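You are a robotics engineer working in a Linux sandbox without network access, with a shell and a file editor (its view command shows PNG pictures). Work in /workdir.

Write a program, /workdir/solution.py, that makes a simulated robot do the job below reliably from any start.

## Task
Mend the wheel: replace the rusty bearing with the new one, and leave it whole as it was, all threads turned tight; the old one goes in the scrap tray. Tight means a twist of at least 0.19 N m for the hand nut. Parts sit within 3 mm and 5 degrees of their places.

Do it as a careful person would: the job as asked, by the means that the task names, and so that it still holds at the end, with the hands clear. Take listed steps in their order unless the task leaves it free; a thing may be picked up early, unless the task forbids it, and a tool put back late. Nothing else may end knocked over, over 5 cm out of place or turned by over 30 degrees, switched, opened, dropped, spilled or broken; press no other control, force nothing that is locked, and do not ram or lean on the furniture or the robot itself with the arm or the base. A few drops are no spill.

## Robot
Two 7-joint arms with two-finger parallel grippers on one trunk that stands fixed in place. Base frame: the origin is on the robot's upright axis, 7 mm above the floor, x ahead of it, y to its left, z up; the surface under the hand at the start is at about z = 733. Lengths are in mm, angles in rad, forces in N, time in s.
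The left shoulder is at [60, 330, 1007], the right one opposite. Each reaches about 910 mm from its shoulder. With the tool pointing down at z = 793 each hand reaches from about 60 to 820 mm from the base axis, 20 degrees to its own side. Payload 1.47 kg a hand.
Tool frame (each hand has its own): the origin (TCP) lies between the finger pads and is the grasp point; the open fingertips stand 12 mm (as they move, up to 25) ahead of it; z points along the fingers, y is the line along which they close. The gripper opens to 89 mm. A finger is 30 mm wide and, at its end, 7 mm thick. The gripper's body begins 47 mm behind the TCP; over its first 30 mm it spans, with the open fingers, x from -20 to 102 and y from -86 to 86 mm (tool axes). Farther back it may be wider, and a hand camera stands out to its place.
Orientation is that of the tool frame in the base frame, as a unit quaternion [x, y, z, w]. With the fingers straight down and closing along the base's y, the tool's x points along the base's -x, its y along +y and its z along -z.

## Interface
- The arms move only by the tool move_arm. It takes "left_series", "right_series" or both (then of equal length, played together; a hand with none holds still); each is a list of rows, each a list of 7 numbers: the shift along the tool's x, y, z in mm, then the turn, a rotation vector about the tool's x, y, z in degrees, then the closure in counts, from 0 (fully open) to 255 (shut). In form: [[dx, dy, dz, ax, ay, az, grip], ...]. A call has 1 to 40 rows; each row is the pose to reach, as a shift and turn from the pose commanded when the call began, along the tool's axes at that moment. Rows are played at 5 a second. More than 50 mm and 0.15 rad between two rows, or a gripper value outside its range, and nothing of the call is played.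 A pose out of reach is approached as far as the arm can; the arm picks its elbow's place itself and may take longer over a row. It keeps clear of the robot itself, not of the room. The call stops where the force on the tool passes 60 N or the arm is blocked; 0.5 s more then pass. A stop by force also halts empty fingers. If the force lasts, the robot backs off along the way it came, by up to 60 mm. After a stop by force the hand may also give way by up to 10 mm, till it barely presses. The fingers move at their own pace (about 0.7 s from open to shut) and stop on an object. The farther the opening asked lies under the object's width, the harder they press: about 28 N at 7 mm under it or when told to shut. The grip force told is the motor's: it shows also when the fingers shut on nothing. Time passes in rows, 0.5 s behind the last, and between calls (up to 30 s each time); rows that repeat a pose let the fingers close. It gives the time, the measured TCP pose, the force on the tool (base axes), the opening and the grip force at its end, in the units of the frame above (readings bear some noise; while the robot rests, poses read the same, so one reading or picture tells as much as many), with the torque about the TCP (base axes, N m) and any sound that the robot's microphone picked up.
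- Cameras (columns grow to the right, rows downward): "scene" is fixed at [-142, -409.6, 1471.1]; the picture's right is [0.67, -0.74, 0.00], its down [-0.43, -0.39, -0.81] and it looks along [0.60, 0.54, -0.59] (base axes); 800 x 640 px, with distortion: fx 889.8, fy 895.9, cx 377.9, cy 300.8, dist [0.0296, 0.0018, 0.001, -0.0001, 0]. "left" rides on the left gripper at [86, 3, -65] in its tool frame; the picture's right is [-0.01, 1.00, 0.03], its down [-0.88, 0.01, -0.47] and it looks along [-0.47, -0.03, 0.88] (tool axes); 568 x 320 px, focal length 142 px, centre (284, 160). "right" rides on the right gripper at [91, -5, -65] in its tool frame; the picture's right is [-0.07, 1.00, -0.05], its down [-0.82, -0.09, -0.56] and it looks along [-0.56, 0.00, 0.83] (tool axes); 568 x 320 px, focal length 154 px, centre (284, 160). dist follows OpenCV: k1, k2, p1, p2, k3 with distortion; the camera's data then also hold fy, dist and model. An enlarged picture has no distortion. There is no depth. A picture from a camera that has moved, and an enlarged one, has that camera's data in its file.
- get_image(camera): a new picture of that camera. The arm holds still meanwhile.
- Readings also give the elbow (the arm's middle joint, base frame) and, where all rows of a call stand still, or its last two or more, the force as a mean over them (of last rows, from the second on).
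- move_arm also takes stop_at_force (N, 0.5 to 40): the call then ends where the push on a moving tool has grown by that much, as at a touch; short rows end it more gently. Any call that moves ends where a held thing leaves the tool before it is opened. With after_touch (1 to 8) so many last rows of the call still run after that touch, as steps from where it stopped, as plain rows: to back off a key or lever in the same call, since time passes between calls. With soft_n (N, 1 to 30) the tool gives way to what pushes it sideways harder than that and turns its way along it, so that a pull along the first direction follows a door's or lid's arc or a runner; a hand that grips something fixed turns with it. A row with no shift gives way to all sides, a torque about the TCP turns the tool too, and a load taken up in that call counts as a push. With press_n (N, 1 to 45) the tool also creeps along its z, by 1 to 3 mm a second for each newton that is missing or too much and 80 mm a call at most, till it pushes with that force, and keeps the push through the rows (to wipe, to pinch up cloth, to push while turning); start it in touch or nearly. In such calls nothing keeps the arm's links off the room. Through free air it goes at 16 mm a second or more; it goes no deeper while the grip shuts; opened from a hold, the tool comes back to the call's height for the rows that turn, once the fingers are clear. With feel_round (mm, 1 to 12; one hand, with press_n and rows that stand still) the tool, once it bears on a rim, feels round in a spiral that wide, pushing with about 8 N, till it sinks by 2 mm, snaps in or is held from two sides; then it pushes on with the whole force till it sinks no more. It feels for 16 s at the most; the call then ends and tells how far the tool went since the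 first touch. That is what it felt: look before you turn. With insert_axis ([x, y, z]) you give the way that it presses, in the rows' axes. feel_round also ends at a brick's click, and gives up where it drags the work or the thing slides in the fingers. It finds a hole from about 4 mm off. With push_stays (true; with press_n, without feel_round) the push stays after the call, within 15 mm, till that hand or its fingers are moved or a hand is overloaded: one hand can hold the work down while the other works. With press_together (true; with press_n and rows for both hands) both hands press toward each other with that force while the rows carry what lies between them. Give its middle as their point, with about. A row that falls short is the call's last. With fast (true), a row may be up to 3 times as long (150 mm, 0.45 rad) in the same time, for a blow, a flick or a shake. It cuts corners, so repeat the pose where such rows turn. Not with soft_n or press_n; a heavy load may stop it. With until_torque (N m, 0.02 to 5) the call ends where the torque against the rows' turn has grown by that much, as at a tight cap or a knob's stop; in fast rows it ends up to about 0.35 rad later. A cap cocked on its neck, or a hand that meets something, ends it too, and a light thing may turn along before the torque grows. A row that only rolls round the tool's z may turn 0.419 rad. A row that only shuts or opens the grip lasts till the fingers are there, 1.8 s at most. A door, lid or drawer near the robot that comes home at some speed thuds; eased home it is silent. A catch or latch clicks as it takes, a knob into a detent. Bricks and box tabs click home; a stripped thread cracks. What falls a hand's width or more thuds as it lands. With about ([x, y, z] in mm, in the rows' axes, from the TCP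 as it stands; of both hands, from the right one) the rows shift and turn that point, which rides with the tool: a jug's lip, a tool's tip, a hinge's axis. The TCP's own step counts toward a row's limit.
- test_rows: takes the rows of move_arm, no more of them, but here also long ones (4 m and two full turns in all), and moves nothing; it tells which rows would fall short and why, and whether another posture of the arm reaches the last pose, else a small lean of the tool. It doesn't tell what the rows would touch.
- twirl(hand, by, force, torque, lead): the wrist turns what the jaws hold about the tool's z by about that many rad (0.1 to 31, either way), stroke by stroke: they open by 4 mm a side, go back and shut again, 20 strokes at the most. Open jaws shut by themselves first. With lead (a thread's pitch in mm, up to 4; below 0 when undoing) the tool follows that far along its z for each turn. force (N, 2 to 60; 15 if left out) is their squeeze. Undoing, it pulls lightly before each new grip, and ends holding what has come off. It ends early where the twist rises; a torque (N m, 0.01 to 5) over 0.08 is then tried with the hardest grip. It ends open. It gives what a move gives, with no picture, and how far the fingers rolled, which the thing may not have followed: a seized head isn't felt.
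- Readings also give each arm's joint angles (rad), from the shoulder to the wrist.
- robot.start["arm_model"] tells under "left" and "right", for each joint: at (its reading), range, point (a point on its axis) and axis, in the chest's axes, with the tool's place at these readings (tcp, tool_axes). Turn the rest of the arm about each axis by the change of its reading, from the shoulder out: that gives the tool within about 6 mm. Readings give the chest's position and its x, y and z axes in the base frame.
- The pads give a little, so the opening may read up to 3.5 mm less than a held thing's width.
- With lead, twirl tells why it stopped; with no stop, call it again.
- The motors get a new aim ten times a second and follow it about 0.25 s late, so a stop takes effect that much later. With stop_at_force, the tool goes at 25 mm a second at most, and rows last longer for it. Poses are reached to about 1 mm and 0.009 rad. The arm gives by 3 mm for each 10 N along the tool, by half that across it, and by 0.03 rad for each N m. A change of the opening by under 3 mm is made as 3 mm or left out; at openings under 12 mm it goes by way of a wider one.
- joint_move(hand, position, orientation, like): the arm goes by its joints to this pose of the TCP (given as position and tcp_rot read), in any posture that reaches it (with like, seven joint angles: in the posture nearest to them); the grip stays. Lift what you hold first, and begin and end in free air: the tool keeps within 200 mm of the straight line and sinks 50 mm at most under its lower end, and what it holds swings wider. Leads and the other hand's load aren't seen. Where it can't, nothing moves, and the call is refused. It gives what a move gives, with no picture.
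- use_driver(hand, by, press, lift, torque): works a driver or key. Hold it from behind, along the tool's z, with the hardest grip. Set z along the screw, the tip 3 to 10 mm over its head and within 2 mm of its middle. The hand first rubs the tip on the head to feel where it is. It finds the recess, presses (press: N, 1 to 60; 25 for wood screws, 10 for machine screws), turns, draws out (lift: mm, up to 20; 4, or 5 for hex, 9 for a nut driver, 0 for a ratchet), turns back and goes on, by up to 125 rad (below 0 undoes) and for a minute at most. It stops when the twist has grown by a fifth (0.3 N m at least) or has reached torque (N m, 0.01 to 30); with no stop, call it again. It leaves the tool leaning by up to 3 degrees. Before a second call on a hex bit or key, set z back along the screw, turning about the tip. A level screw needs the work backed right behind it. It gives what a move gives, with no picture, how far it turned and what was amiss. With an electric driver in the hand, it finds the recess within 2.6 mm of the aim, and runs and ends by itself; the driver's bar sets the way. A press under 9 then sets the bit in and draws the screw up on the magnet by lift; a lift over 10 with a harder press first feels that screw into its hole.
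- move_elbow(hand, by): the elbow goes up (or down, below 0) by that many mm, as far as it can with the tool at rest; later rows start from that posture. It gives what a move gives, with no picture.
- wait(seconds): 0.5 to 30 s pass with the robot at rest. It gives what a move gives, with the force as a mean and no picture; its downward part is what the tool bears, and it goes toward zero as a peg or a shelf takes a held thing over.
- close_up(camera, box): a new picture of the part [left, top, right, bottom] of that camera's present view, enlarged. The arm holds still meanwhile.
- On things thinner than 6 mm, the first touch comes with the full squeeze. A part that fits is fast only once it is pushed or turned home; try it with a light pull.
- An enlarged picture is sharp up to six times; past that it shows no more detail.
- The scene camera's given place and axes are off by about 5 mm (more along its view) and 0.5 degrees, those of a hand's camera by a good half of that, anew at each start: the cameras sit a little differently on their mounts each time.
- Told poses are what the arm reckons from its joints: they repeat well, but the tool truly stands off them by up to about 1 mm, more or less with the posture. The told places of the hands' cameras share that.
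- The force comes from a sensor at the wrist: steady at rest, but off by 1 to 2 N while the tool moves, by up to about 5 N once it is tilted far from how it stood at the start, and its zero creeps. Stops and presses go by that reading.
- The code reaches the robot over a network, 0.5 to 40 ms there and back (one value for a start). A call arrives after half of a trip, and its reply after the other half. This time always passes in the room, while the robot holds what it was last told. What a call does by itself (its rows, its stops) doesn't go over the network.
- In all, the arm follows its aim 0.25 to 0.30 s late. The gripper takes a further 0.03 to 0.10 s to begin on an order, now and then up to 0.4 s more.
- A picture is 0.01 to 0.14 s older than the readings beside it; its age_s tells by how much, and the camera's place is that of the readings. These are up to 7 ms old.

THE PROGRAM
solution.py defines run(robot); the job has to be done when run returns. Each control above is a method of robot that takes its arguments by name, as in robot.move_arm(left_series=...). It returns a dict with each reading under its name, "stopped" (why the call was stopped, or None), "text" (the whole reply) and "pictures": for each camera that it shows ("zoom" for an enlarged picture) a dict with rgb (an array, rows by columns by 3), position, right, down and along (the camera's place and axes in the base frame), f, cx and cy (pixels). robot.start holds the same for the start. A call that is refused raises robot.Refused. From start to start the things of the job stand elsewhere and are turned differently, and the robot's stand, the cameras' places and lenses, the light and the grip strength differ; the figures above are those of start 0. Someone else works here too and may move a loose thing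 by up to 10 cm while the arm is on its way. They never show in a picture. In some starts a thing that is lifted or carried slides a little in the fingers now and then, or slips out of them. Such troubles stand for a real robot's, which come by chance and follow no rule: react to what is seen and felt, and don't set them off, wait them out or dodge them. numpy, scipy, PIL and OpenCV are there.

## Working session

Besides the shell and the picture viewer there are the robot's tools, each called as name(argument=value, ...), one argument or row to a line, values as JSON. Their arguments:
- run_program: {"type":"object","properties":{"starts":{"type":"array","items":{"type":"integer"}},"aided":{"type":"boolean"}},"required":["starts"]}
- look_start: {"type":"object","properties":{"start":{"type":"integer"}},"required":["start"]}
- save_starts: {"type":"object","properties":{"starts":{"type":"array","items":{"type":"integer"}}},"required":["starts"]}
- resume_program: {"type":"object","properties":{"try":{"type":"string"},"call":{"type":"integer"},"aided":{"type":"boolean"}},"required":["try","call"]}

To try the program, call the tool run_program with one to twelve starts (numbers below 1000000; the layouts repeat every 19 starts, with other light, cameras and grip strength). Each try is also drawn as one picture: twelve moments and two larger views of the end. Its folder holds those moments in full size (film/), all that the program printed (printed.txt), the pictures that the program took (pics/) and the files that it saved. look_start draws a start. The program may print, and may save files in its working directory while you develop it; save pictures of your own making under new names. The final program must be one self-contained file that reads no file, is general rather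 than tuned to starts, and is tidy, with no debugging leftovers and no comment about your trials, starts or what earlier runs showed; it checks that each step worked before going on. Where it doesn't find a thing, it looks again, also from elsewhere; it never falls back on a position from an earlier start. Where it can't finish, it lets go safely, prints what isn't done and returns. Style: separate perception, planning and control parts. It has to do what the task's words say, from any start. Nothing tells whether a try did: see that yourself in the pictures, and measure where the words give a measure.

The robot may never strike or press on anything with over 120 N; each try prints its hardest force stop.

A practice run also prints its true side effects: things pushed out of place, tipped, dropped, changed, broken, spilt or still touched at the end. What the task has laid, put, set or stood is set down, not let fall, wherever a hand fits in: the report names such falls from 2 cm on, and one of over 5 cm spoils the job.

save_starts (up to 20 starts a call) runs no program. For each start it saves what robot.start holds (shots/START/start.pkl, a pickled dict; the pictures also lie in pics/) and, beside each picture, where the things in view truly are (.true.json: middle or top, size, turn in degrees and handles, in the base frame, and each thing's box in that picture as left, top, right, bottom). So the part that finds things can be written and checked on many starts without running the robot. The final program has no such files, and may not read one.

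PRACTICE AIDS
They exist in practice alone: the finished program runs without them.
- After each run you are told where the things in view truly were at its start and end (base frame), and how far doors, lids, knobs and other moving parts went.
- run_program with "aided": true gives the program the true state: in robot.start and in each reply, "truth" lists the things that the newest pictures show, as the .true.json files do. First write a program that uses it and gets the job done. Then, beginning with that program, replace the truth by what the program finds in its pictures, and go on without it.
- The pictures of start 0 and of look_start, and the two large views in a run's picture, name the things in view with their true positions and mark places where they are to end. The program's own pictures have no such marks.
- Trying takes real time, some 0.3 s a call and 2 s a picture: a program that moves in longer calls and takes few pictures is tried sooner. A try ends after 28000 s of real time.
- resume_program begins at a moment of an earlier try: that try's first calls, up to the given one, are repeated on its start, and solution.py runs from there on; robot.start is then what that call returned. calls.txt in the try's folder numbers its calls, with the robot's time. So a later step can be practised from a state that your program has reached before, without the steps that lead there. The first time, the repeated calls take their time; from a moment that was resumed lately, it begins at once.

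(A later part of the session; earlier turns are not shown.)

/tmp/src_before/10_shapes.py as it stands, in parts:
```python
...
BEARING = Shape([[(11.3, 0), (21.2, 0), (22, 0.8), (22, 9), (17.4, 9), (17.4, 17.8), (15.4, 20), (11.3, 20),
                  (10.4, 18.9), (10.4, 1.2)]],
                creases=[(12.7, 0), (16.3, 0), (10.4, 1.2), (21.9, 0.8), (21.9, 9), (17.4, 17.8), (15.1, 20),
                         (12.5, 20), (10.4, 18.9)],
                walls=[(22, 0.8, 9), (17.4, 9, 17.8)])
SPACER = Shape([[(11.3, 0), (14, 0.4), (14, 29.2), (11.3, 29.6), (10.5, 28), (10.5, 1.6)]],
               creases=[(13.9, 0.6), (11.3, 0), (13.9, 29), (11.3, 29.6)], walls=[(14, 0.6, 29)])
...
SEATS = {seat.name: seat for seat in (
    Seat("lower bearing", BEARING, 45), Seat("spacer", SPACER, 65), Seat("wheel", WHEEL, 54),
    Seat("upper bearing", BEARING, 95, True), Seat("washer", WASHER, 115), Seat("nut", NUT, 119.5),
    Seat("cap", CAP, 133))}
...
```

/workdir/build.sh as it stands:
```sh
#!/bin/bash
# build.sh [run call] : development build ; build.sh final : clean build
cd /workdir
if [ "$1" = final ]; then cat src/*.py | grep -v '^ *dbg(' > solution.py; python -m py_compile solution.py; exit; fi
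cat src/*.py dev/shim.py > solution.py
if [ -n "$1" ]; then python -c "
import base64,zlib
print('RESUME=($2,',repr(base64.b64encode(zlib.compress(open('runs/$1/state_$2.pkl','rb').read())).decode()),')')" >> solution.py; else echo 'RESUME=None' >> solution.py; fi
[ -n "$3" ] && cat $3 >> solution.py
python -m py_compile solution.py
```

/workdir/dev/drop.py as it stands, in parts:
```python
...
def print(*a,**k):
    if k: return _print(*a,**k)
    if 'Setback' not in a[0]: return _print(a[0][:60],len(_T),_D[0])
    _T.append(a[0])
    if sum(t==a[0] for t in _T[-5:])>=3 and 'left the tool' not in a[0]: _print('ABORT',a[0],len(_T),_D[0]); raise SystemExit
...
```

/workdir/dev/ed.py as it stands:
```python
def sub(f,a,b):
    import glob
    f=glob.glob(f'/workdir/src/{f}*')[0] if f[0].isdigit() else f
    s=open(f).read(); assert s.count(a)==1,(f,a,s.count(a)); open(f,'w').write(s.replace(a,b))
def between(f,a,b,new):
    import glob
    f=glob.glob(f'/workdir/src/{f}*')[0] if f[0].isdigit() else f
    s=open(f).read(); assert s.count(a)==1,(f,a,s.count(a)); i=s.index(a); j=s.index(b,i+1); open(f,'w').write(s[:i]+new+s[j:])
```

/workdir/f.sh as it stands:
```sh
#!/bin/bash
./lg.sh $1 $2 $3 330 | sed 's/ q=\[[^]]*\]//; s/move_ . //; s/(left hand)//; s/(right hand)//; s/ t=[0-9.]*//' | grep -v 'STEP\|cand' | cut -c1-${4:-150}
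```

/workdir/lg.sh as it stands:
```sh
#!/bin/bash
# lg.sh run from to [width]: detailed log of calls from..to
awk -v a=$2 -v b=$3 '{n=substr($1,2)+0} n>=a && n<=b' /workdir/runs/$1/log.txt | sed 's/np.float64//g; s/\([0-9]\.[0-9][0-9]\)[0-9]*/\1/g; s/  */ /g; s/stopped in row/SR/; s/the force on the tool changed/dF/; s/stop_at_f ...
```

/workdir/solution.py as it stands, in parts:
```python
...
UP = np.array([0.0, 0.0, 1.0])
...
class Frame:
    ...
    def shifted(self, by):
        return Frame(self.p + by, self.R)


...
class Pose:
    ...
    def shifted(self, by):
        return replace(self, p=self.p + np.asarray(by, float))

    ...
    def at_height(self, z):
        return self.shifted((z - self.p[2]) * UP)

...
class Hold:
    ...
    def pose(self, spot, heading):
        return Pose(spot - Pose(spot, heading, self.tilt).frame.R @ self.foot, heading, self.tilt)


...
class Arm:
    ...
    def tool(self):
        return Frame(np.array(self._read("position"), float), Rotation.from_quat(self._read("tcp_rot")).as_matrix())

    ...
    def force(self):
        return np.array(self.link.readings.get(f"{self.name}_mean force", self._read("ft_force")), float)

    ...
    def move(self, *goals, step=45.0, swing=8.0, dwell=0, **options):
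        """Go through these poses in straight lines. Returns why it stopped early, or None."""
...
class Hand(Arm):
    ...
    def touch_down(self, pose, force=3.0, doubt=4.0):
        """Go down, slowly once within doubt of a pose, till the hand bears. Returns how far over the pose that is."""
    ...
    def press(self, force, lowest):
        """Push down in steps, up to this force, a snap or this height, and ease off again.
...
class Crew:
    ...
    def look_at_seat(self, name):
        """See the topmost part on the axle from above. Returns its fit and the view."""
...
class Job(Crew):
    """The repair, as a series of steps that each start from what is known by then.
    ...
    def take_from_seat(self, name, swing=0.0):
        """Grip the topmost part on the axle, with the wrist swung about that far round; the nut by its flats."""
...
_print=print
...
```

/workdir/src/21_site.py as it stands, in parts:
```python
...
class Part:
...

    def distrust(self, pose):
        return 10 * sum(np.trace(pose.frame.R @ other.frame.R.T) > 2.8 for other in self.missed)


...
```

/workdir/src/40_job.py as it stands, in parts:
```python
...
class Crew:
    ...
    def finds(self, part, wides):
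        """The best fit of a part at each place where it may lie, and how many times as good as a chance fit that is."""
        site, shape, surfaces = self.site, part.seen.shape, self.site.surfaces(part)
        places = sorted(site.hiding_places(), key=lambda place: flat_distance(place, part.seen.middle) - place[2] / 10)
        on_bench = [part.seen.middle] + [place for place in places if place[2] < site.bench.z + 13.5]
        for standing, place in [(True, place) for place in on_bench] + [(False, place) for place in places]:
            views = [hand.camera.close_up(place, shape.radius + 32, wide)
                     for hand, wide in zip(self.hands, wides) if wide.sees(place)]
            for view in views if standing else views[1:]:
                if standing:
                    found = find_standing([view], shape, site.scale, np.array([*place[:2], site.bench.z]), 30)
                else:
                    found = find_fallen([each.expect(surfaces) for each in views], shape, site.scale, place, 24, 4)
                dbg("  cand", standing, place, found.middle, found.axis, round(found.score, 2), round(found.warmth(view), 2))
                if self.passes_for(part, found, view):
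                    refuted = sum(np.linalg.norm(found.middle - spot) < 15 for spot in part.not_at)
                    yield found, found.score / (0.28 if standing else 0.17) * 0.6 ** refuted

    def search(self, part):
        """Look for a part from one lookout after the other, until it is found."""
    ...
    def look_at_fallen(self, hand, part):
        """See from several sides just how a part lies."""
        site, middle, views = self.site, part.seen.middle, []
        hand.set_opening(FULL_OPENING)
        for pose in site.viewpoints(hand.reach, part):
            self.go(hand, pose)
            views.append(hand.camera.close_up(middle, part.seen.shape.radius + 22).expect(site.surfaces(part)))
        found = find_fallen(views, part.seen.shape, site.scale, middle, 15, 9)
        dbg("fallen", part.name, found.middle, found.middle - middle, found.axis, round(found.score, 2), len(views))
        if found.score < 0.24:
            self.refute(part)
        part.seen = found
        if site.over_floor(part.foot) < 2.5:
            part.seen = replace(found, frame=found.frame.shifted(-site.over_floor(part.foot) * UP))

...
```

```bash
cd /workdir; grep -n -E "seat|TROUBLE|set down" runs/034_start136/log.txt | head -20 | cut -c1-150; n=$(grep "seat wheel" runs/034_start136/log.txt | head -1 | sed -E 's/#([0-9]+).*/\1/'); ./f.sh 034_start136 $n $((n+22)) 210
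```

```text
59:#79 seat cap [ 0.    0.   -0.02] lean 0.0 0.91 warmth 1.27
67:#85 set down cap [572.39 212.47 731.8 ] -12.921547731636256
74:#92 seat nut [0.   0.   0.18] lean 0.0 0.78 warmth 0.1
150:#166 set down nut [632.39 252.47 731.8 ] -7.7153616300154875
157:#173 seat washer [0.37 0.03 0.  ] lean 0.0 0.83 warmth -0.0
165:#179 set down washer [732.39 152.47 731.8 ] 5.207475463364252
172:#186 seat upper bearing [ 0.    0.   -0.52] lean 0.0 0.9 warmth 0.0
182:#194 set down upper bearing [562.39 282.47 731.8 ] -5.405938020350399
189:#201 seat wheel [0.   0.   1.48] lean 2.8 0.87 warmth 0.02
197:#207 set down wheel [ 492.39 -107.53  731.8 ] -45.34532772998068
200:#209 TROUBLE the wheel met something on its way down 
205:#212 set down wheel [ 572.39 -147.53  731.8 ] -62.98889809552977
211:#218 seat spacer [ -0.79  -1.48 -11.79] lean 9.5 0.15 warmth 0.91
212:#218 TROUBLE the spacer is not on the axle 
266:#291 TROUBLE the fingers shut to 11 mm, not 27 
280:#307 TROUBLE the fingers shut to 12 mm, not 27 
295:#324 TROUBLE the fingers shut to 12 mm, not 27 
310:#341 TROUBLE the fingers shut to 12 mm, not 27 
324:#357 TROUBLE the fingers shut to 12 mm, not 27 
329:#360 TROUBLE the spacer is not where it seemed to be 
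#201 seat wheel [0. 0. 1.48] lean 2.8 0.87 warmth 0.02
#202 p=[613.1 33.5 870. ] h=-28.1 tl=-0.1 F=[0.1,0.1,0.2] Mz=0.01 o=62.0 
#203 p=[612.5 33.3 844.6] h=-28.1 tl=-0.1 F=[0.1,0.1,0.0] Mz=0.01 o=62.0 {'saf': 5} 
#204 p=[613.2 33.6 839.7] h=-28.1 tl=-0.1 F=[0.0,0.0,0.0] Mz=0.02 o=62.0 {'saf': 5} 
#205 p=[613.2 33.7 839.8] h=-28.1 tl=-0.1 F=[0.0,0.0,0.1] Mz=0.02 o=47.6 
#206 p=[613.1 33.3 935. ] h=-28.1 tl=0.0 F=[0.1,0.3,-4.5] Mz=0.01 o=47.6 
#207 p=[ 491.5 -107.3 826.6] h=-45.6 tl=0.1 F=[0.1,-0.1,-3.9] Mz=0.01 o=47.6 
#207 set down wheel [ 492.39 -107.53 731.8 ] -45.34
#208 p=[ 491.9 -107.1 796.4] h=-45.6 tl=-0.0 F=[-0.1,0.2,-2.3] Mz=0.01 o=47.6 {'saf': 3} ['SR 1 : dF']
#209 p=[ 492.5 -107.2 796.2] h=-45.0 tl=-0.0 F=[0.0,0.0,-2.5] Mz=0.0 o=47.6 {'saf': 6.5} ['SR 1 : dF']
#209 TROUBLE the wheel met something on its way down 
#210 wait l p=[ 492.6 -107.2 796.2] h=-45.0 tl=-0.0 F=[0.2,0.1,-2.9] Mz=0.0 o=47.6 {'seconds': 1.5} 
#211 p=[ 491.9 -106.5 826.2] h=-45.0 tl=-0.0 F=[0.0,0.0,-4.3] Mz=0.0 o=47.6 {'saf': 15} 
#212 p=[ 571.7 -147. 825.8] h=-63.3 tl=0.1 F=[0.2,-0.1,-4.3] Mz=0.0 o=47.6 
#212 set down wheel [ 572.39 -147.53 731.8 ] -62.98
#213 p=[ 572.2 -147.8 796.2] h=-63.3 tl=0.2 F=[0.3,0.1,-2.4] Mz=0.01 o=47.6 {'saf': 3} ['SR 1 : dF']
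#214 p=[ 572.2 -147.8 796.3] h=-63.3 tl=0.2 F=[0.2,0.1,0.1] Mz=0.01 o=62.0 
#215 p=[ 571.3 -147.2 846.1] h=-63.3 tl=0.2 F=[0.3,-0.1,-0.6] Mz=0.01 o=62.0 
#216 p=[612.8 33.7 916.9] h=-28.2 tl=0.1 F=[0.0,0.1,0.0] Mz=0.0 o=88.9 
#218 seat spacer [ -0.79 -1.48 -11.79] lean 9.5 0.15 warmth 0.91
#218 TROUBLE the spacer is not on the axle 
#220 p=[ 481.3 232.2 1032.2] h=-12.8 tl=39.9 F=[0.9,-0.3,0.5] Mz=0.01 o=88.9 
#221 p=[ 482. -167.4 1031.8] h=21.3 tl=39.8 F=[0.0,0.1,-0.6] Mz=-0.01 o=88.9 
#223 map [514.57 97.73 761.8 ] 99.29 0.91 [(47,(280.0)),(137,(265.0)),(-133,(285.0)),(-29,(150.0))]
```

View /workdir/runs/034_start136/film.png

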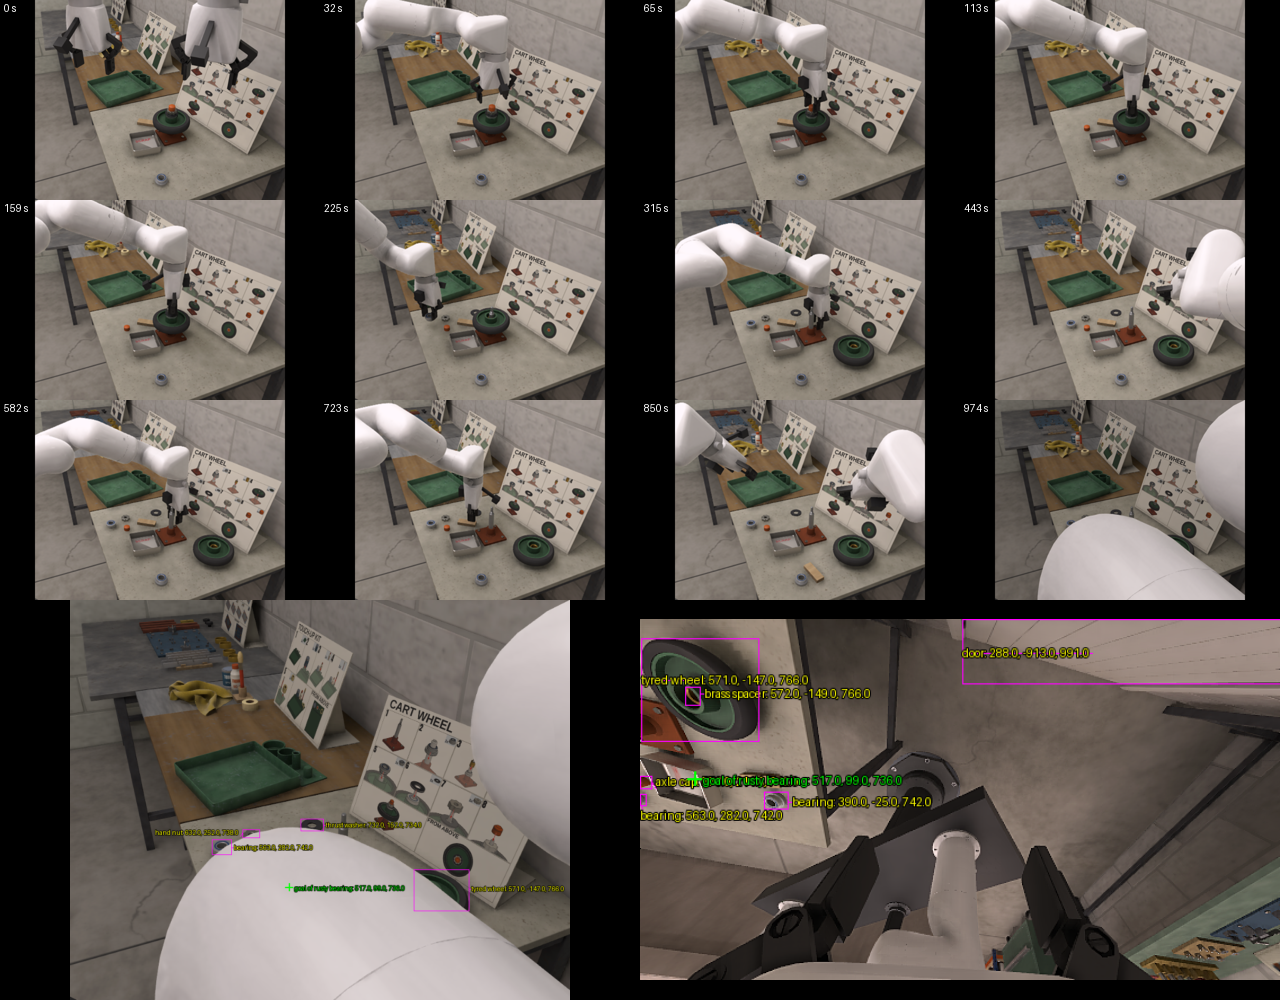

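```bash
cd /workdir; ./f.sh 034_start136 186 194 160; grep -E "fallen|found" runs/034_start136/log.txt | cut -c1-110 | awk 'NR<4 || NR>12' | head -18; for f in runs/02[7-9]*/log.txt runs/03*/log.txt; do n=$(grep "seat wheel" $f | head -1 | sed -E 's/#([0-9]+).*/\1/'); [ -n "$n" ] && echo $(dirname $f|cut -c6-) $(grep "seat wheel" $f | head -1 | sed -E 's/.*wheel//; s/warmth.*//') $(grep -E "^#($((n+4))|$((n+5))|$((n+6))) +move" $f | sed -E 's/.*F=\[[^,]*,[^,]*,([^]]*)\].*/\1/'); done
```

```text
#186 seat upper bearing [ 0. 0. -0.52] lean 0.0 0.9 warmth 0.0
#187 p=[613. 32.9 875.7] h=-28.5 tl=-0.1 F=[0.3,0.3,0.0] Mz=0.01 o=56.6 
#188 p=[612.8 33.7 863.8] h=-28.5 tl=-0.1 F=[0.2,0.1,-0.3] Mz=0.02 o=56.6 {'saf': 5} 
#189 p=[613.1 33.3 858.8] h=-28.5 tl=-0.1 F=[0.1,0.1,0.2] Mz=0.02 o=56.6 {'saf': 5} 
#190 p=[613.1 33.7 859. ] h=-28.2 tl=-0.3 F=[0.0,0.4,0.0] Mz=0.04 o=41.0 
#191 p=[613.1 33.5 861.6] h=-28.4 tl=-0.2 F=[-2.2,1.3,3.6] Mz=-0.02 o=41.0 {'saf': 6} ['SR 2 : dF']
#192 p=[613.3 32.9 862.7] h=-13.9 tl=-0.2 F=[-0.3,0.9,-3.3] Mz=0.02 o=41.0 
#193 p=[613.5 32.5 914.3] h=-14.0 tl=-0.1 F=[0.0,0.0,-3.6] Mz=0.01 o=41.0 {'saf': 6} 
#194 p=[561.3 282.4 805.9] h=-5.2 tl=-0.0 F=[0.0,0.2,-0.7] Mz=0.01 o=41.0 
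#194 set down upper bearing [562.39 282.47 731.8 ] -5.40
#73 found new bearing [388.73 -24.72 741.41] [0. 0. 1.] 0.8177715332204755
#277 found spacer [662.64  31.47 730.58] [-0.69 -0.72  0.06] 0.3608610452892634
#287 fallen spacer [661.45  36.35 734.83] [-1.18  4.87  4.25] [-0.72  0.69  0.05] 0.33 3
#470 fallen spacer [662.35  35.81 731.72] [  0.95   1.45 -14.63] [-0.74  0.67 -0.07] 0.26 3
#535 found spacer [645.09 129.51 746.88] [0.94 0.21 0.27] 0.3691459435137664
#545 fallen spacer [646.33 127.78 738.1 ] [ 1.24 -1.73 -8.77] [ 0.98  0.19 -0.03] 0.44 3
#561 fallen spacer [645.66 128.48 736.11] [-0.67  0.69 -9.5 ] [ 0.98  0.19 -0.05] 0.43 3
#580 fallen spacer [644.84 127.35 735.77] [ -0.82  -1.12 -10.1 ] [ 0.98  0.19 -0.05] 0.41 3
#593 fallen spacer [646.46 127.08 737.36] [ 1.62 -0.27 -8.56] [ 0.98  0.19 -0.02] 0.43 3
#617 fallen spacer [462.41  -4.74 743.98] [ 0.02  2.79 -1.55] [-0.02  0.95  0.31] 0.37 3
#727 found lower bearing [ 573.62 -168.34  767.66] [-0.19  0.98 -0.01] 0.2895336333687909
#737 fallen lower bearing [ 573.26 -151.27  772.58] [-0.37 17.07  4.92] [-0.08  0.27  0.96] 0.49 3
#748 fallen lower bearing [ 572.29 -146.66  771.38] [-0.97  4.62 -1.2 ] [-0.22 -0.15  0.96] 0.53 3
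#760 fallen lower bearing [ 573.68 -147.22  770.68] [ 1.39 -0.57 -0.71] [-0.18  0.05  0.98] 0.51 3
#772 fallen lower bearing [ 571.62 -150.28  770.67] [-2.06 -3.06 -0.01] [-0.07  0.16  0.98] 0.5 3
#784 fallen lower bearing [ 570.51 -148.65  768.96] [-1.11  1.64 -1.71] [0.01 0.07 1.  ] 0.46 3
027_start101 [0. 0. 0.33] 0.85 -0.3 -2.8 -2.1
027_start102 [ 0. 0. -0.29] 0.88 0.1 -3.5 -3.3
027_start104 [ 0. 0. -0.15] 0.88 0.2 -3.9 -3.5
027_start105 [0. 0. 0.1] 0.85 0.2 -4.6 -4.6
027_start110 [ 0. 0. -0.08] 0.88 -0.4 -4.3 -3.9
028_start105 [0. 0. 0.2] lean 0.3 0.86 -0.1 -4.8 -4.5
028_start114 [0. 0. 0.16] lean 0.4 0.86 0.4 -7.2 -7.2
028_start117 [ 0. 0. -0.17] lean 0.6 0.87 -0.1 -10.2 -9.6
028_start118 [0. 0. 0.06] lean 0.2 0.86 0.0 -6.3 -6.2
028_start120 [0. 0. 0.14] lean 0.5 0.87 -0.1 -3.3 -3.5
028_start26 [ 0. 0. -0.46] lean 0.4 0.88 0.3 -7.4 -6.5
029_start105 [ 0. 0. -0.06] lean 0.3 0.87 -0.1 -4.7 -4.9
029_start118 [ 0. 0. -0.34] lean 0.6 0.86 0.0 -6.4 -5.8
030_start105 [ 0. 0. -0.51] lean 0.3 0.87 2.5 -4.9 -5.0
031_start105 [ 0. 0. -0.15] lean 0.2 0.87 -0.3 -4.8 -4.1
031_start118 [0. 0. 0.02] lean 0.2 0.87 0.0 -6.4 -5.5
031_start121 [0. 0. 0.12] lean 0.3 0.84 0.3 -3.3 -3.1
031_start123 [0. 0. 0.06] lean 0.2 0.85 2.6 -4.5 0.0
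031_start124 [0. 0. 0.23] lean 0.2 0.86 -1.8 -8.5 -7.7
031_start129 [ 0. 0. -0.02] lean 0.3 0.85 0.3 -7.3 -7.1
031_start137 [ 0. 0. -0.1] lean 0.2 0.86 0.2 -5.8 -5.9
031_start143 [0. 0. 0.2] lean 0.5 0.84 2.9 -9.0 -8.3
034_start133 [0. 0. 0.27] lean 1.8 0.85 0.3 -4.3 -4.5
034_start136 [0. 0. 1.48] lean 2.8 0.87 0.1 -4.5 -3.9
034_start139 [0. 0. 0.22] lean 1.3 0.85 -0.1 -4.4 -3.6
034_start140 [0. 0. 0.43] lean 0.7 0.82 0.0 -3.9 -3.8
```

```bash
cd /workdir; sed -n 95,189p src/10_shapes.py; cat dev/jam.py
```

```text
            points, along = self.circle(r, z)
            grazed = ~self._meets(points, unit(points - eye), self.STEPS[:18])
            pieces.append((points[grazed], along[grazed]))
        for r, low, high, wave in self.walls:
            ring, along = self.circle(r, 0, wave, 360)
            facing = np.cross(along, eye - ring)[:, 2] > 0
            line = np.linspace(low * UP, high * UP, int(abs(high - low) / 2) + 3)[1:-1]
            pieces += [(point + line, 0 * line + UP) for point in ring[facing != np.roll(facing, 1)]]
        points, along = (np.vstack(column) for column in zip(*pieces))
        shown = self.shows(points, eye)
        return points[shown], along[shown]

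    @cached_property
    def _skin(self):
        section = self.sections[0]
        rings = [a + (b - a) * t for a, b in zip(section, np.roll(section, -1, axis=0))
                 for t in np.linspace(0, 1, int(np.linalg.norm(b - a) / 2.5) + 2)[1:-1]]
        points = np.vstack([self.circle(r, z)[0] for r, z in rings])
        return points[np.linspace(0, len(points) - 1, 200).astype(int)]

    def skin(self, eye):
        """Points on the first section's surface that show from eye."""
        return self._skin[self.shows(self._skin, eye)]


class Wires:
    """A shape that is given by straight edges alone."""

    def __init__(self, segments, spacing):
        ends = np.array(segments, float)
        runs = [np.linspace(a, b, max(3, int(np.linalg.norm(b - a) / spacing))) for a, b in ends]
        self.points = np.vstack(runs)
        self.along = np.vstack([np.tile(unit(run[-1] - run[0]), (len(run), 1)) for run in runs])

    def outline(self, eye):
        return self.points, self.along


BEARING = Shape([[(11.3, 0), (21.2, 0), (22, 0.8), (22, 9), (17.4, 9), (17.4, 17.8), (15.4, 20), (11.3, 20),
                  (10.4, 18.9), (10.4, 1.2)]],
                creases=[(12.7, 0), (16.3, 0), (10.4, 1.2), (21.9, 0.8), (21.9, 9), (17.4, 17.8), (15.1, 20),
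                         (12.5, 20), (10.4, 18.9)],
                walls=[(22, 0.8, 9), (17.4, 9, 17.8)])
SPACER = Shape([[(11.3, 0), (14, 0.4), (14, 29.2), (11.3, 29.6), (10.5, 28), (10.5, 1.6)]],
               creases=[(13.9, 0.6), (11.3, 0), (13.9, 29), (11.3, 29.6)], walls=[(14, 0.6, 29)])
WHEEL = Shape([[(19.7, 0), (24.8, 0), (24.8, 23), (53.7, 23), (53.7, 13.5), (57, 12.7), (68, 11.5), (74.4, 18),
                (75, 26), (74.4, 34), (68, 40.5), (57, 39.3), (53.7, 38.5), (53.7, 29), (24.8, 29), (24.8, 52),
                (19.7, 52), (17.8, 49.9), (17.8, 2.1)]],
              creases=[(57, 39.3), (53.7, 38.2), (17.8, 49.9), (24.6, 52), (57, 12.7), (53.7, 13.8), (17.8, 2.1),
                       (24.6, 0)],
              rounds=[(74.4, 34), (74.4, 18)])
WASHER = Shape([[(10.8, 0), (25.9, 0), (25.9, 4), (10.8, 4)]],
               creases=[], rounds=[(25.8, 0.2), (25.8, 3.8), (10.8, 0.2), (10.8, 3.8)])
NUT = Shape([[(6.9, 0), (17, 0), (17, 13), (6.9, 13)]],
            creases=[(6.9, 0.3), (6.9, 12.7), (18, 0.7, 1.65), (18, 12.3, 1.65)], walls=[(18, 0.7, 12.3, 1.65)])
CAP = Shape([[(5, 0), (13, 0), (13, 16), (9, 18.3), (5, 19.5), (0, 20), (0, 15), (5, 15)]],
            creases=[(13, 0.7), (12.85, 15.9), (5, 0.5)], rounds=[(9, 18.3), (5, 19.5)], walls=[(13, 0.7, 16)])
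AXLE = Shape([[(0, 0), (15, 0), (15, 45), (10, 45), (10, 114), (6, 117.7), (6, 124), (4.7, 125.4), (4.7, 144.3),
               (3.4, 146), (0, 146)]],
             creases=[(9.9, 113.9), (4.7, 144.3)], walls=[(10, 45, 114), (4.7, 126, 144)])
FINGERS = Wires([[(x0, side * y0, z0), (x1, side * y1, z1)] for side in (-1, 1) for (x0, y0, z0), (x1, y1, z1) in [
    ((15, 47.2, 10.8), (15, 50.8, 10.8)), ((11, 44.4, 11.2), (-11, 44.4, 11.2)),
    ((-14.9, 44.4, 6), (-14.9, 44.4, -20)), ((15, 51.75, 9), (15, 51.75, -2))]], spacing=0.5)
TRAY = Wires([np.array([(0.5, -0.4, 0), (0.5, 0.4, 0)]) @ turn([0, 0, a]) for a in (0, 90, 180, 270)], spacing=0.06)
TRAY_HEIGHT, TRAY_FLOOR = 30.0, 4.0
RUSTY = 0.35


@dataclass(frozen=True)
class Seat:
    """A place in the stack: the part's shape, its foot's height over the bench, which way up it sits."""
    name: str
    shape: Shape
    foot: float
    flipped: bool = False

    @property
    def mounted(self):
        return self.shape.moved(self.foot, self.flipped)


SEATS = {seat.name: seat for seat in (
    Seat("lower bearing", BEARING, 45), Seat("spacer", SPACER, 65), Seat("wheel", WHEEL, 54),
    Seat("upper bearing", BEARING, 95, True), Seat("washer", WASHER, 115), Seat("nut", NUT, 119.5),
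    Seat("cap", CAP, 133))}
WHOLE_STACK = Shape.joined([AXLE] + [seat.mounted for seat in SEATS.values() if seat.shape is not NUT],
                           screens=[SEATS["nut"].mounted])


@cache
def built_up(names):
    """The axle with the parts of these seats on it."""
    return Shape.joined([AXLE] + [SEATS[name].mounted for name in names])


# ---- dev: study of the lower bearing's jam ----
_to=Job.take_off
def _take_off(self,name):
    if name!='lower bearing': return _to(self,name)
    hand,site=self.worker,self.site
    def st(): P=Pose.of(hand.tool,hand.pose); R=turn(P.heading*UP); return np.round((hand.tool.outer(hand.hold.foot)-site.on_axle(45))@R,1), round(P.heading,1), round(P.tilt,1), np.round(hand.force@R,1), np.round(hand.moment@R,2), hand.opening
    def at(z,h,t=0,r=0,d=(0,0,0)):
        P=Pose(UP,h,40+t,r); return replace(P,p=site.on_axle(45)+z*UP+turn(h*UP)@np.array(d,float)-P.frame.R@hand.hold.foot)
    try:
        self.look_at_seat(name)
        for hh in self.hands: hh.camera.close_up(site.on_axle(55),25)
        self.take_from_seat(name); h=hand.pose.heading
        for way in ['none','none','twist','twist','tilt','tilt','side','side','fore','fore']:
            z=st()[0][2]+5
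            if z>55: break
            for s in (1,-1,0):
                hand.move(at(z,h+15*s*(way=='twist'),3*s*(way=='tilt'),0,(3*s*(way=='fore'),3*s*(way=='side'),0)),swing=4); dbg('JAM',way,s,*st())
                if way=='none': break
            hand.check_hold()
    except Trouble as e: dbg('JAM trouble',e)
    raise SystemExit
Job.take_off=_take_off
```

```bash
cd /workdir; cat > /tmp/a.py <<'E'
import glob,re,sys
name=sys.argv[1]
for f in sorted(glob.glob('runs/03[1-9]*/log.txt')):
    L=open(f).read().split('\n')
    i=next((i for i,l in enumerate(L) if f'seat {name}' in l),None)
    if i is None: continue
    out=[];z0=None
    for l in L[i+4:]:
        if 'set down' in l or 'TROUBLE' in l: break
        m=re.search(r'p=\[\s*\S+\s+\S+\s+([\d.]+)\s*\].*F=\[(.*?)\]',l)
        if m:
            z=float(m[1]); z0=z0 or z; out.append(f"{z-z0:.0f}:{m[2].split(',')[2].strip()}"+('*' if 'dF' in l else ''))
    if len(out)>3 or min(float(o.split(':')[1].strip('*')) for o in out)<-2: print(f.split('/')[1],' '.join(out))
    else: print('.',end='')
E
python /tmp/a.py "upper bearing"
```

```text
........032_start112 0:-0.3 0:-0.1* 4:-5.2 59:-5.2 -51:-1.1
032_start113 0:0.4 1:1.9* 4:-3.9 57:-3.9 -48:-0.3
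032_start115 0:0.0 2:3.7* 2:-7.3 56:-1.6 -50:-1.3
032_start116 0:-0.1 1:0.8* 3:-5.3 55:-5.5 -45:-0.5
032_start119 0:0.3 0:-0.1* 1:-8.4 0:-6.0* 1:-14.3 60:-14.8 -48:-2.0
032_start122 0:-0.3 0:-0.3* 2:-6.7 56:-6.6 -46:-1.3
033_start116 0:0.1 2:2.6* 2:-4.2 54:-1.3 -48:-0.8
033_start125 0:-0.2 0:0.3* 2:-6.2 58:-7.6 -50:-0.6
033_start126 0:0.4 0:1.7* 1:-7.8 57:-0.8 -42:0.6
033_start127 0:0.0 3:3.8* 4:-3.9 53:-3.6 -48:-1.1
034_start116 0:0.0 2:2.6* 2:-4.9 54:-1.3 -48:-0.9
034_start128 0:0.5 0:0.5* 2:-7.0 58:-8.3 -50:-0.5
034_start130 0:0.3 0:0.7* 4:-3.9 56:-4.1 -45:-0.5
034_start131 0:0.2 0:0.1* 3:-4.8 59:-4.7 -50:-0.7
034_start132 0:0.2 0:0.1* 4:-4.5 56:-4.5 -48:-0.7
034_start133 0:0.3 4:7.0* 3:-5.1 55:-5.0 -59:-0.6
034_start134 0:0.5 0:0.7* 4:-4.7 58:-4.5 -48:-0.4
034_start135 0:0.2 3:3.5* 3:-4.3 52:-1.5 -48:-0.6
034_start136 0:0.0 3:3.6* 4:-3.3 55:-3.6 -53:-0.7
034_start138 0:0.2 0:0.1* 2:-7.0 58:-7.1 -51:-0.7
034_start139 0:-0.1 0:-0.1* 3:-5.1 58:-5.1 -52:-1.2
034_start140 0:0.3 3:4.9* 3:-4.9 53:-4.4 -51:-0.7
```

```bash
cd /workdir; diff <(sed -n '/def lift_off/,/def take_off/p;/def work_free/,/def forget/p' runs/031_start121/solution.py) <(sed -n '/def lift_off/,/def take_off/p;/def work_free/,/def forget/p' runs/032_start112/solution.py); for r in 031_start121 031_start143 034_start136 034_start135; do n=$(grep "seat upper" runs/$r/log.txt | head -1 | sed -E 's/#([0-9]+).*/\1/'); grep -E "^#($((n+4))|$((n+5))|$((n+6))|$((n+7))|$((n+8))) +move" runs/$r/log.txt | sed -E 's/q=\[[^]]*\]//' | cut -c1-220; echo; done; grep -l -i "thud" runs/0[23]*/log.txt | wc -l; grep -h -o -i "heard[^']*" runs/03*/log.txt | sed -E 's/[0-9.]+//g' | sort | uniq -c | sort -rn | head
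```

```text
2c2
<         """Lift the held part along the axle. Where it sticks, twist it to and fro rather than pull harder."""
---
>         """Lift the held part along the axle. Where it sticks, twist it to and fro under a growing pull."""
4c4
<         for twist in (14, -17, 9, -11) * 4:
---
>         for pull, twist in enumerate((14, -17, 9, -11) * 3, start=5):
9c9
<             self.move(self.hold.pose(foot + (risen + 5) * UP, start.heading + twist), swing=4)
---
>             self.move(self.hold.pose(foot + (risen + pull) * UP, start.heading + twist), swing=4)
16c16
<         if name in ("lower bearing", "spacer"):
---
>         if SEATS[name].shape in (BEARING, SPACER):
#168    move_ l t=203.6 p=[482.6  35.3 861.7] h=-34.7 tl=-0.3 F=[0.5, -0.1, 0.4] Mz=0.09 o=40.9   
#169    move_ l t=205.4 p=[482.1  35.7 901.9] h=-35.0 tl=0.0 F=[0.2, 0.0, 0.2] Mz=0.0 o=0.0   ['stopped in row 6 (left hand): the held thing left the tool']
#171    move_ l t=208.5 p=[482.2  35.8 901.8] h=-35.0 tl=0.0 F=[0.4, -0.1, 0.0] Mz=0.0 o=55.3   
#172    move_ l t=210.3 p=[482.5  35.9 932.5] h=-35.0 tl=0.0 F=[0.4, -0.3, -0.1] Mz=0.0 o=55.3  {'stop_at_force': 15} 

#187    move_ r t=227.4 p=[557.7 -25.  870.6] h=31.5 tl=0.0 F=[0.0, 0.0, 2.6] Mz=-0.04 o=42.3   
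#188    move_ r t=229.6 p=[557.6 -24.1 927. ] h=31.5 tl=0.0 F=[0.3, -0.2, -0.5] Mz=0.0 o=42.3   
#189    move_ r t=232.6 p=[376.1 -86.  818.3] h=47.8 tl=-0.3 F=[-0.1, -0.4, -0.3] Mz=0.0 o=42.3   
#190    move_ r t=234.6 p=[375.9 -85.6 782.4] h=47.6 tl=-0.3 F=[0.4, -0.2, -0.2] Mz=0.0 o=42.3  {'stop_at_force': 3.0} 
#191    move_ r t=236.0 p=[376.7 -85.4 778.8] h=47.6 tl=-0.3 F=[0.1, 0.0, 0.4] Mz=-0.01 o=42.3  {'stop_at_force': 3.0} ['stopped in row 4 (right hand): dF']

#190    move_ l t=216.8 p=[613.1  33.7 859. ] h=-28.2 tl=-0.3 F=[0.0, 0.4, 0.0] Mz=0.04 o=41.0   
#191    move_ l t=217.8 p=[613.1  33.5 861.6] h=-28.4 tl=-0.2 F=[-2.2, 1.3, 3.6] Mz=-0.02 o=41.0  {'stop_at_force': 6} ['stopped in row 2 (left hand): dF']
#192    move_ l t=219.1 p=[613.3  32.9 862.7] h=-13.9 tl=-0.2 F=[-0.3, 0.9, -3.3] Mz=0.02 o=41.0   
#193    move_ l t=221.6 p=[613.5  32.5 914.3] h=-14.0 tl=-0.1 F=[0.0, 0.0, -3.6] Mz=0.01 o=41.0  {'stop_at_force': 6} 
#194    move_ l t=225.1 p=[561.3 282.4 805.9] h=-5.2 tl=-0.0 F=[0.0, 0.2, -0.7] Mz=0.01 o=41.0   

#179    move_ l t=203.7 p=[612.9   7.  867.5] h=-30.1 tl=0.0 F=[0.3, -0.2, 0.2] Mz=0.0 o=40.1   
#180    move_ l t=204.7 p=[613.    6.7 870.6] h=-30.1 tl=0.3 F=[-0.6, -0.3, 3.5] Mz=0.01 o=40.1  {'stop_at_force': 6} ['stopped in row 2 (left hand): dF']
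#181    move_ l t=206.1 p=[612.5   6.7 870.8] h=-16.7 tl=-0.1 F=[1.6, -1.1, -4.3] Mz=0.01 o=40.1   
#182    move_ l t=208.5 p=[612.5   7.4 920. ] h=-16.7 tl=-0.1 F=[-0.1, -0.1, -1.5] Mz=0.0 o=40.1  {'stop_at_force': 6} 
#183    move_ l t=212.4 p=[ 543.3 -107.4  819.8] h=-82.1 tl=-0.1 F=[0.1, -0.5, -0.6] Mz=0.0 o=40.1   

12
     31 heard: pop
     28 heard: snap
      1 heard: thud
```

```bash
cd /workdir; cat > dev/pull.py <<'E'
# ---- dev: study of the upper bearing's pull ----
_to=Job.take_off
def _take_off(self,name):
    if name!='upper bearing': return _to(self,name)
    hand,site=self.worker,self.site
    self.look_at_seat(name); self.take_from_seat(name); P=hand.pose; z0=hand.tool.p[2]
    def st(): return f"{hand.tool.p[2]-z0:.1f}:{hand.force[2]:.1f}"
    try:
        for way in ['slow','fast','saf','twist','fast','slow']:
            out=[]
            if way=='slow':
                for z in np.arange(1.5,12.1,1.5): hand.move(P.shifted(z*UP)); out.append(st())
            if way=='fast': hand.move(P.shifted(15*UP),step=8); out.append(st())
            if way=='saf':
                for _ in range(3):
                    s=hand.move(P.shifted(15*UP),step=8,stop_at_force=6); out.append(st()+'*'*bool(s))
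                    if not s: break
            if way=='twist':
                hand.move(replace(P.shifted(3*UP),heading=P.heading+14),swing=4); out.append(st())
            for z in (18,25): hand.move(hand.pose.at_height(P.p[2]+z),step=8); out.append(st())
            hand.move(P.shifted(25*UP)); out.append('|')
            hand.touch_down(P,force=5); out.append(st()); hand.press(30,P.p[2]-1); out.append(st()); hand.move(P); out.append(st())
            _print(way,*out)
    except Trouble as e: _print('trouble',e)
    raise SystemExit
Job.take_off=_take_off
E
./build.sh; cat dev/pull.py >> solution.py; grep -h -B4 "heard: pop" runs/034_start13[35]/log.txt | grep -E "seat|pop" | cut -c1-60
```

```text
#87    move_ l t=68.3 p=[491.3  55.7 913.6] h=-32.6 tl=0.2 F
#83 seat cap [ 0.    0.   -0.04] lean 0.0 0.94 warmth 1.34
#87    move_ l t=66.0 p=[613.    6.7 894.6] h=-30.5 tl=-0.1 
```

run_program(
  starts=[136,135],
)

```text
start 136: the program ran to its end; ended at 283 s after 260 calls; force stops 0; side effects: hub outer is still touched; picture: runs/035_start136/film.png
truly, at the start (base frame, mm): bearing middle [390.0, -25.0, 742.0], turned 157.0 degrees; tyred wheel middle [613.0, 33.0, 809.0], turned -133.0 degrees; bearing middle [613.0, 33.0, 833.0], turned -133.0 degrees; thrust washer middle [613.0, 33.0, 844.0], turned -133.0 degrees; hand nut middle [613.0, 33.0, 854.0], turned 49.0 degrees; axle cap middle [613.0, 33.0, 870.0], turned -133.0 degrees; scrap tray top [516.0, 100.0, 736.0], turned -51.0 degrees; scrap tray middle [516.0, 100.0, 748.0], turned -51.0 degrees
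truly, at the end (base frame, mm): bearing middle [390.0, -25.0, 742.0], turned 157.0 degrees; tyred wheel middle [613.0, 33.0, 809.0], turned -124.0 degrees; bearing middle [613.0, 33.0, 834.0], turned -133.0 degrees; thrust washer middle [733.0, 152.0, 734.0], turned -100.0 degrees; hand nut middle [630.0, 252.0, 738.0], turned -121.0 degrees; axle cap middle [573.0, 212.0, 742.0], turned -118.0 degrees; scrap tray top [516.0, 100.0, 736.0], turned -51.0 degrees; scrap tray middle [516.0, 100.0, 748.0], turned -51.0 degrees; wood block middle [642.0, 154.0, 739.0], turned -169.0 degrees; leaflet middle [784.0, -116.0, 868.0], turned -117.0 degrees; door middle [288.0, -913.0, 991.0], turned to 0.0 degrees (shut 0.0, open 100.0)
truly, parts that move: door turns from 0 (shut) to 100 (open) degrees: 0 at the start, 0 to 0 on the way, 0 at the end
slow 0.0:-1.7 0.0:-6.4 0.3:-9.0 7.6:-0.5 7.0:-0.7 8.1:-0.8 9.9:-1.1 9.9:-2.4 17.7:-0.3 24.8:-0.6 | 12.0:-0.6 -2.8:-1.7 0.6:-0.3
fast 15.6:-0.1 17.9:-0.8 25.4:-0.7 | -2.6:0.7 -2.6:0.5 -2.6:-3.3
saf 13.8:-1.1 17.3:-0.7 23.6:-0.7 | -2.5:0.7 -2.5:0.7 -2.5:-3.2
twist 1.0:-3.6 17.1:-0.6 23.8:-1.1 | -1.9:0.3 -1.9:-0.3 -1.8:-3.7
fast 11.8:-3.8 16.1:-2.9 22.8:-3.9 | -1.8:-1.7 -1.8:-2.9 -0.4:-3.7
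slow 0.4:-4.2 2.4:-4.4 3.2:-4.4 4.5:-4.5 6.5:-4.2 8.0:-4.0 9.4:-4.2 10.6:-4.2 17.2:-3.6 24.2:-3.7 | -1.8:-1.9 -1.7:-3.4 -1.3:-3.1

start 135: the program ran to its end; ended at 314 s after 296 calls; force stops 0; side effects: hub worn is still touched; picture: runs/035_start135/film.png
truly, at the start (base frame, mm): 
truly, at the end (base frame, mm): 
slow 0.0:-4.1 0.7:-5.4 3.6:-4.6 3.7:-7.4 6.0:-6.9 6.0:-8.6 6.0:-12.7 8.5:-11.7 18.8:-0.6 26.0:-1.1 | 8.9:-0.2 0.1:0.1 0.2:0.4
fast 15.3:-1.1 18.4:-0.8 25.5:-1.1 | 10.6:-4.8 -0.2:-2.4 -0.1:-4.8
saf -0.1:-0.6* -0.1:-0.5* 2.2:2.6* 15.9:-1.0 22.4:-1.0 | -0.2:-0.2 -0.4:-0.5 -0.4:-2.0
twist 0.9:-5.1 17.9:-0.4 25.1:-1.2 | 3.2:0.2 -0.5:-0.6 -0.5:-1.9
fast 15.1:-1.0 17.7:-0.7 25.2:-0.8 | 2.8:0.2 -0.4:0.0 -0.4:-1.5
slow -0.4:-2.8 -0.4:-5.9 -0.4:-7.4 3.0:-5.8 6.5:-2.0 8.5:-2.2 9.2:-2.4 11.2:-2.0 18.0:-0.8 24.8:-0.7 | 2.7:0.4 -0.5:-0.1 -0.5:-1.6
```

```bash
cd /workdir; cat > /tmp/e.py <<'E'
exec(open('/workdir/dev/ed.py').read())
sub('40','if SEATS[name].shape in (BEARING, SPACER):','if name in ("lower bearing", "spacer"):')
E
python /tmp/e.py; cat > /tmp/a.py <<'E'
import glob,re,collections
D=collections.defaultdict(list)
for f in sorted(glob.glob('runs/0[23]*/log.txt')):
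    if '033' in f: continue
    L=[l for l in open(f) if re.search(r' (fallen|set down|TROUBLE|standing) ',l)]
    for a,b in zip(L,L[1:]):
        m=re.match(r'#\d+ fallen ([a-z ]+) \[.*\] ([\d.-]+) 3',a)
        if m:
            k='ok' if 'TROUBLE' not in b else 'shut' if 'shut' in b else 'met' if 'met' in b else 'refuted' if 'seemed' in b else None
            if k: D[m[1].split()[-1],k].append(float(m[2]))
for k in sorted(D): print(k,*[int(100*v) for v in sorted(D[k])])
E
python /tmp/a.py; sed -n '/^def find_fallen/,/^def find_on_axle/p' src/12_bench.py; grep -n "def covered" -A22 src/12_bench.py
```

```text
('bearing', 'ok') 68 75 80 80 83 87
('bearing', 'shut') 31
('cap', 'ok') 53 57 62 63 63 63 63 64 64 64 64 64 64 65 65 65 65 65 65 65 65 65 66 66 66 66 66 66 66 66 67 67 67 67 67 67 67 67 67 68 68 68 69 69 69 69 70 70 70 97 97 97
('cap', 'refuted') 4
('cap', 'shut') 64 65 65 66 69
('nut', 'ok') 69 79
('spacer', 'met') 41 43 44 79
('spacer', 'ok') 37 43 71 74 76 79 82 85 86 86 86 86 86 86 86 86 86 87 87 87 87 88 88 88 88 88 88 88 88 88 88 88 88 88 88 88 88 89 89 89
('spacer', 'refuted') 5
('spacer', 'shut') 26 28 28 31 31 31 31 33 33 33
('washer', 'ok') 53
('wheel', 'met') 81 81 83 84 85 85 85 85 86 86 86 86 86 86 86 86 86 86
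def find_fallen(views, shape, scale, middle, reach, tries):
    """The best fit of a part that lies in any way within reach of a point, in views that know what to expect."""
    shifts = (lattice(FLAT, reach, 3.0)[:, None] + lattice([UP], 12, 3.0)).reshape(-1, 3)
    likely = np.ones(len(shifts))
    for view in views:
        size = int(1.5 * shape.radius * view.pixels_per_mm(middle)) + 1
        strange, shown = view.probe(cv2.blur(view.strange, (size, size)), middle[None], shifts)
        likely = np.minimum(likely, np.where(shown, strange, 1)[:, 0])
    shifts = shifts[likely >= min(0.6 * likely.max(), 0.2)]
    guesses = scan(views, poses_about(shape, scale, middle, range(0, 181, 18)), shifts, 1.5)
    guesses = scan(views, guesses[:tries ** 2], lattice(np.eye(3), 3, 1.0), 0.7)
    unlike = [guess for i, guess in enumerate(guesses)
              if sum(guess.axis @ other.axis > 0.85 for other in guesses[:i]) < 2]
    return best_of(views, [refine(views, guess, np.eye(3), np.eye(3), reaches=(2.5, 1.8, 1.2, 0.8))
                           for guess in unlike[:tries]])


def find_on_axle(view, stack, name, filled):
92:    def covered(self, views, girth):
93-        """The cells that differ from the bare bench, or that no view shows. girth is the stack's radius."""
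94-        inside = self.depth_inside(self.cells) > 8
95-        votes = np.zeros(inside.shape, int)
96-        for view in views:
97-            seen = view.sees(self.cells) & inside & ~self._behind_stack(view, girth)
98-            marks = ndimage.binary_dilation(stands_out(view.colours(self.cells), seen, self.CELL), iterations=2)
99-            votes += np.where(ndimage.binary_fill_holes(marks), 2, -3) * seen
100-        return inside & (votes >= 0)
101-
102-
103-def spot_tray(views, places):
104-    """The likeliest pose of the tray's square rim, with its middle at one of the places."""
105-    rim = places.mean(axis=0)
106-    guesses = []
107-    for size, yaw in itertools.product((101, 109, 117), np.arange(0, 90, 6.0)):
108-        R = turn([0, 0, yaw])
109-        points, along = rim + size * TRAY.points @ R.T, TRAY.along @ R.T
110-        scores = np.mean([view.agreement(points, along, places - rim, 2.2) for view in views], axis=0)
111-        guesses.append(Sighting(TRAY, Frame(places[scores.argmax()], R), size, float(scores.max())))
112-    return max(guesses, key=lambda guess: guess.score)
113-
114-
```

```bash
cd /workdir; cat > /tmp/e.py <<'E'
exec(open('/workdir/dev/ed.py').read())
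sub('40','''                    refuted = sum(np.linalg.norm(found.middle - spot) < 15 for spot in part.not_at)
                    yield found, found.score / (0.28 if standing else 0.17) * 0.6 ** refuted
''','''                    yield found, found.score / (0.28 if standing else 0.17) * 0.6 ** part.times_not_at(found.middle)
''')
sub('40','''        """See from several sides just how a part lies."""''','''        """See from several sides just how a part lies. Wood looks like brass, so the spacer must always fit well."""''')
sub('40','''        if found.score < 0.24:''','''        if found.score < (0.32 if part.times_not_at(middle) and found.shape is not SPACER else 0.47):''')
sub('21','''    def distrust(self''','''    def times_not_at(self, point):
        return sum(np.linalg.norm(point - spot) < 15 for spot in self.not_at)

    def distrust(self''')
E
python /tmp/e.py; ./build.sh; grep -h "fallen nut" runs/033*/log.txt | awk '{print $(NF-1)}'
```

```text
0.52
0.59
0.52
0.57
```

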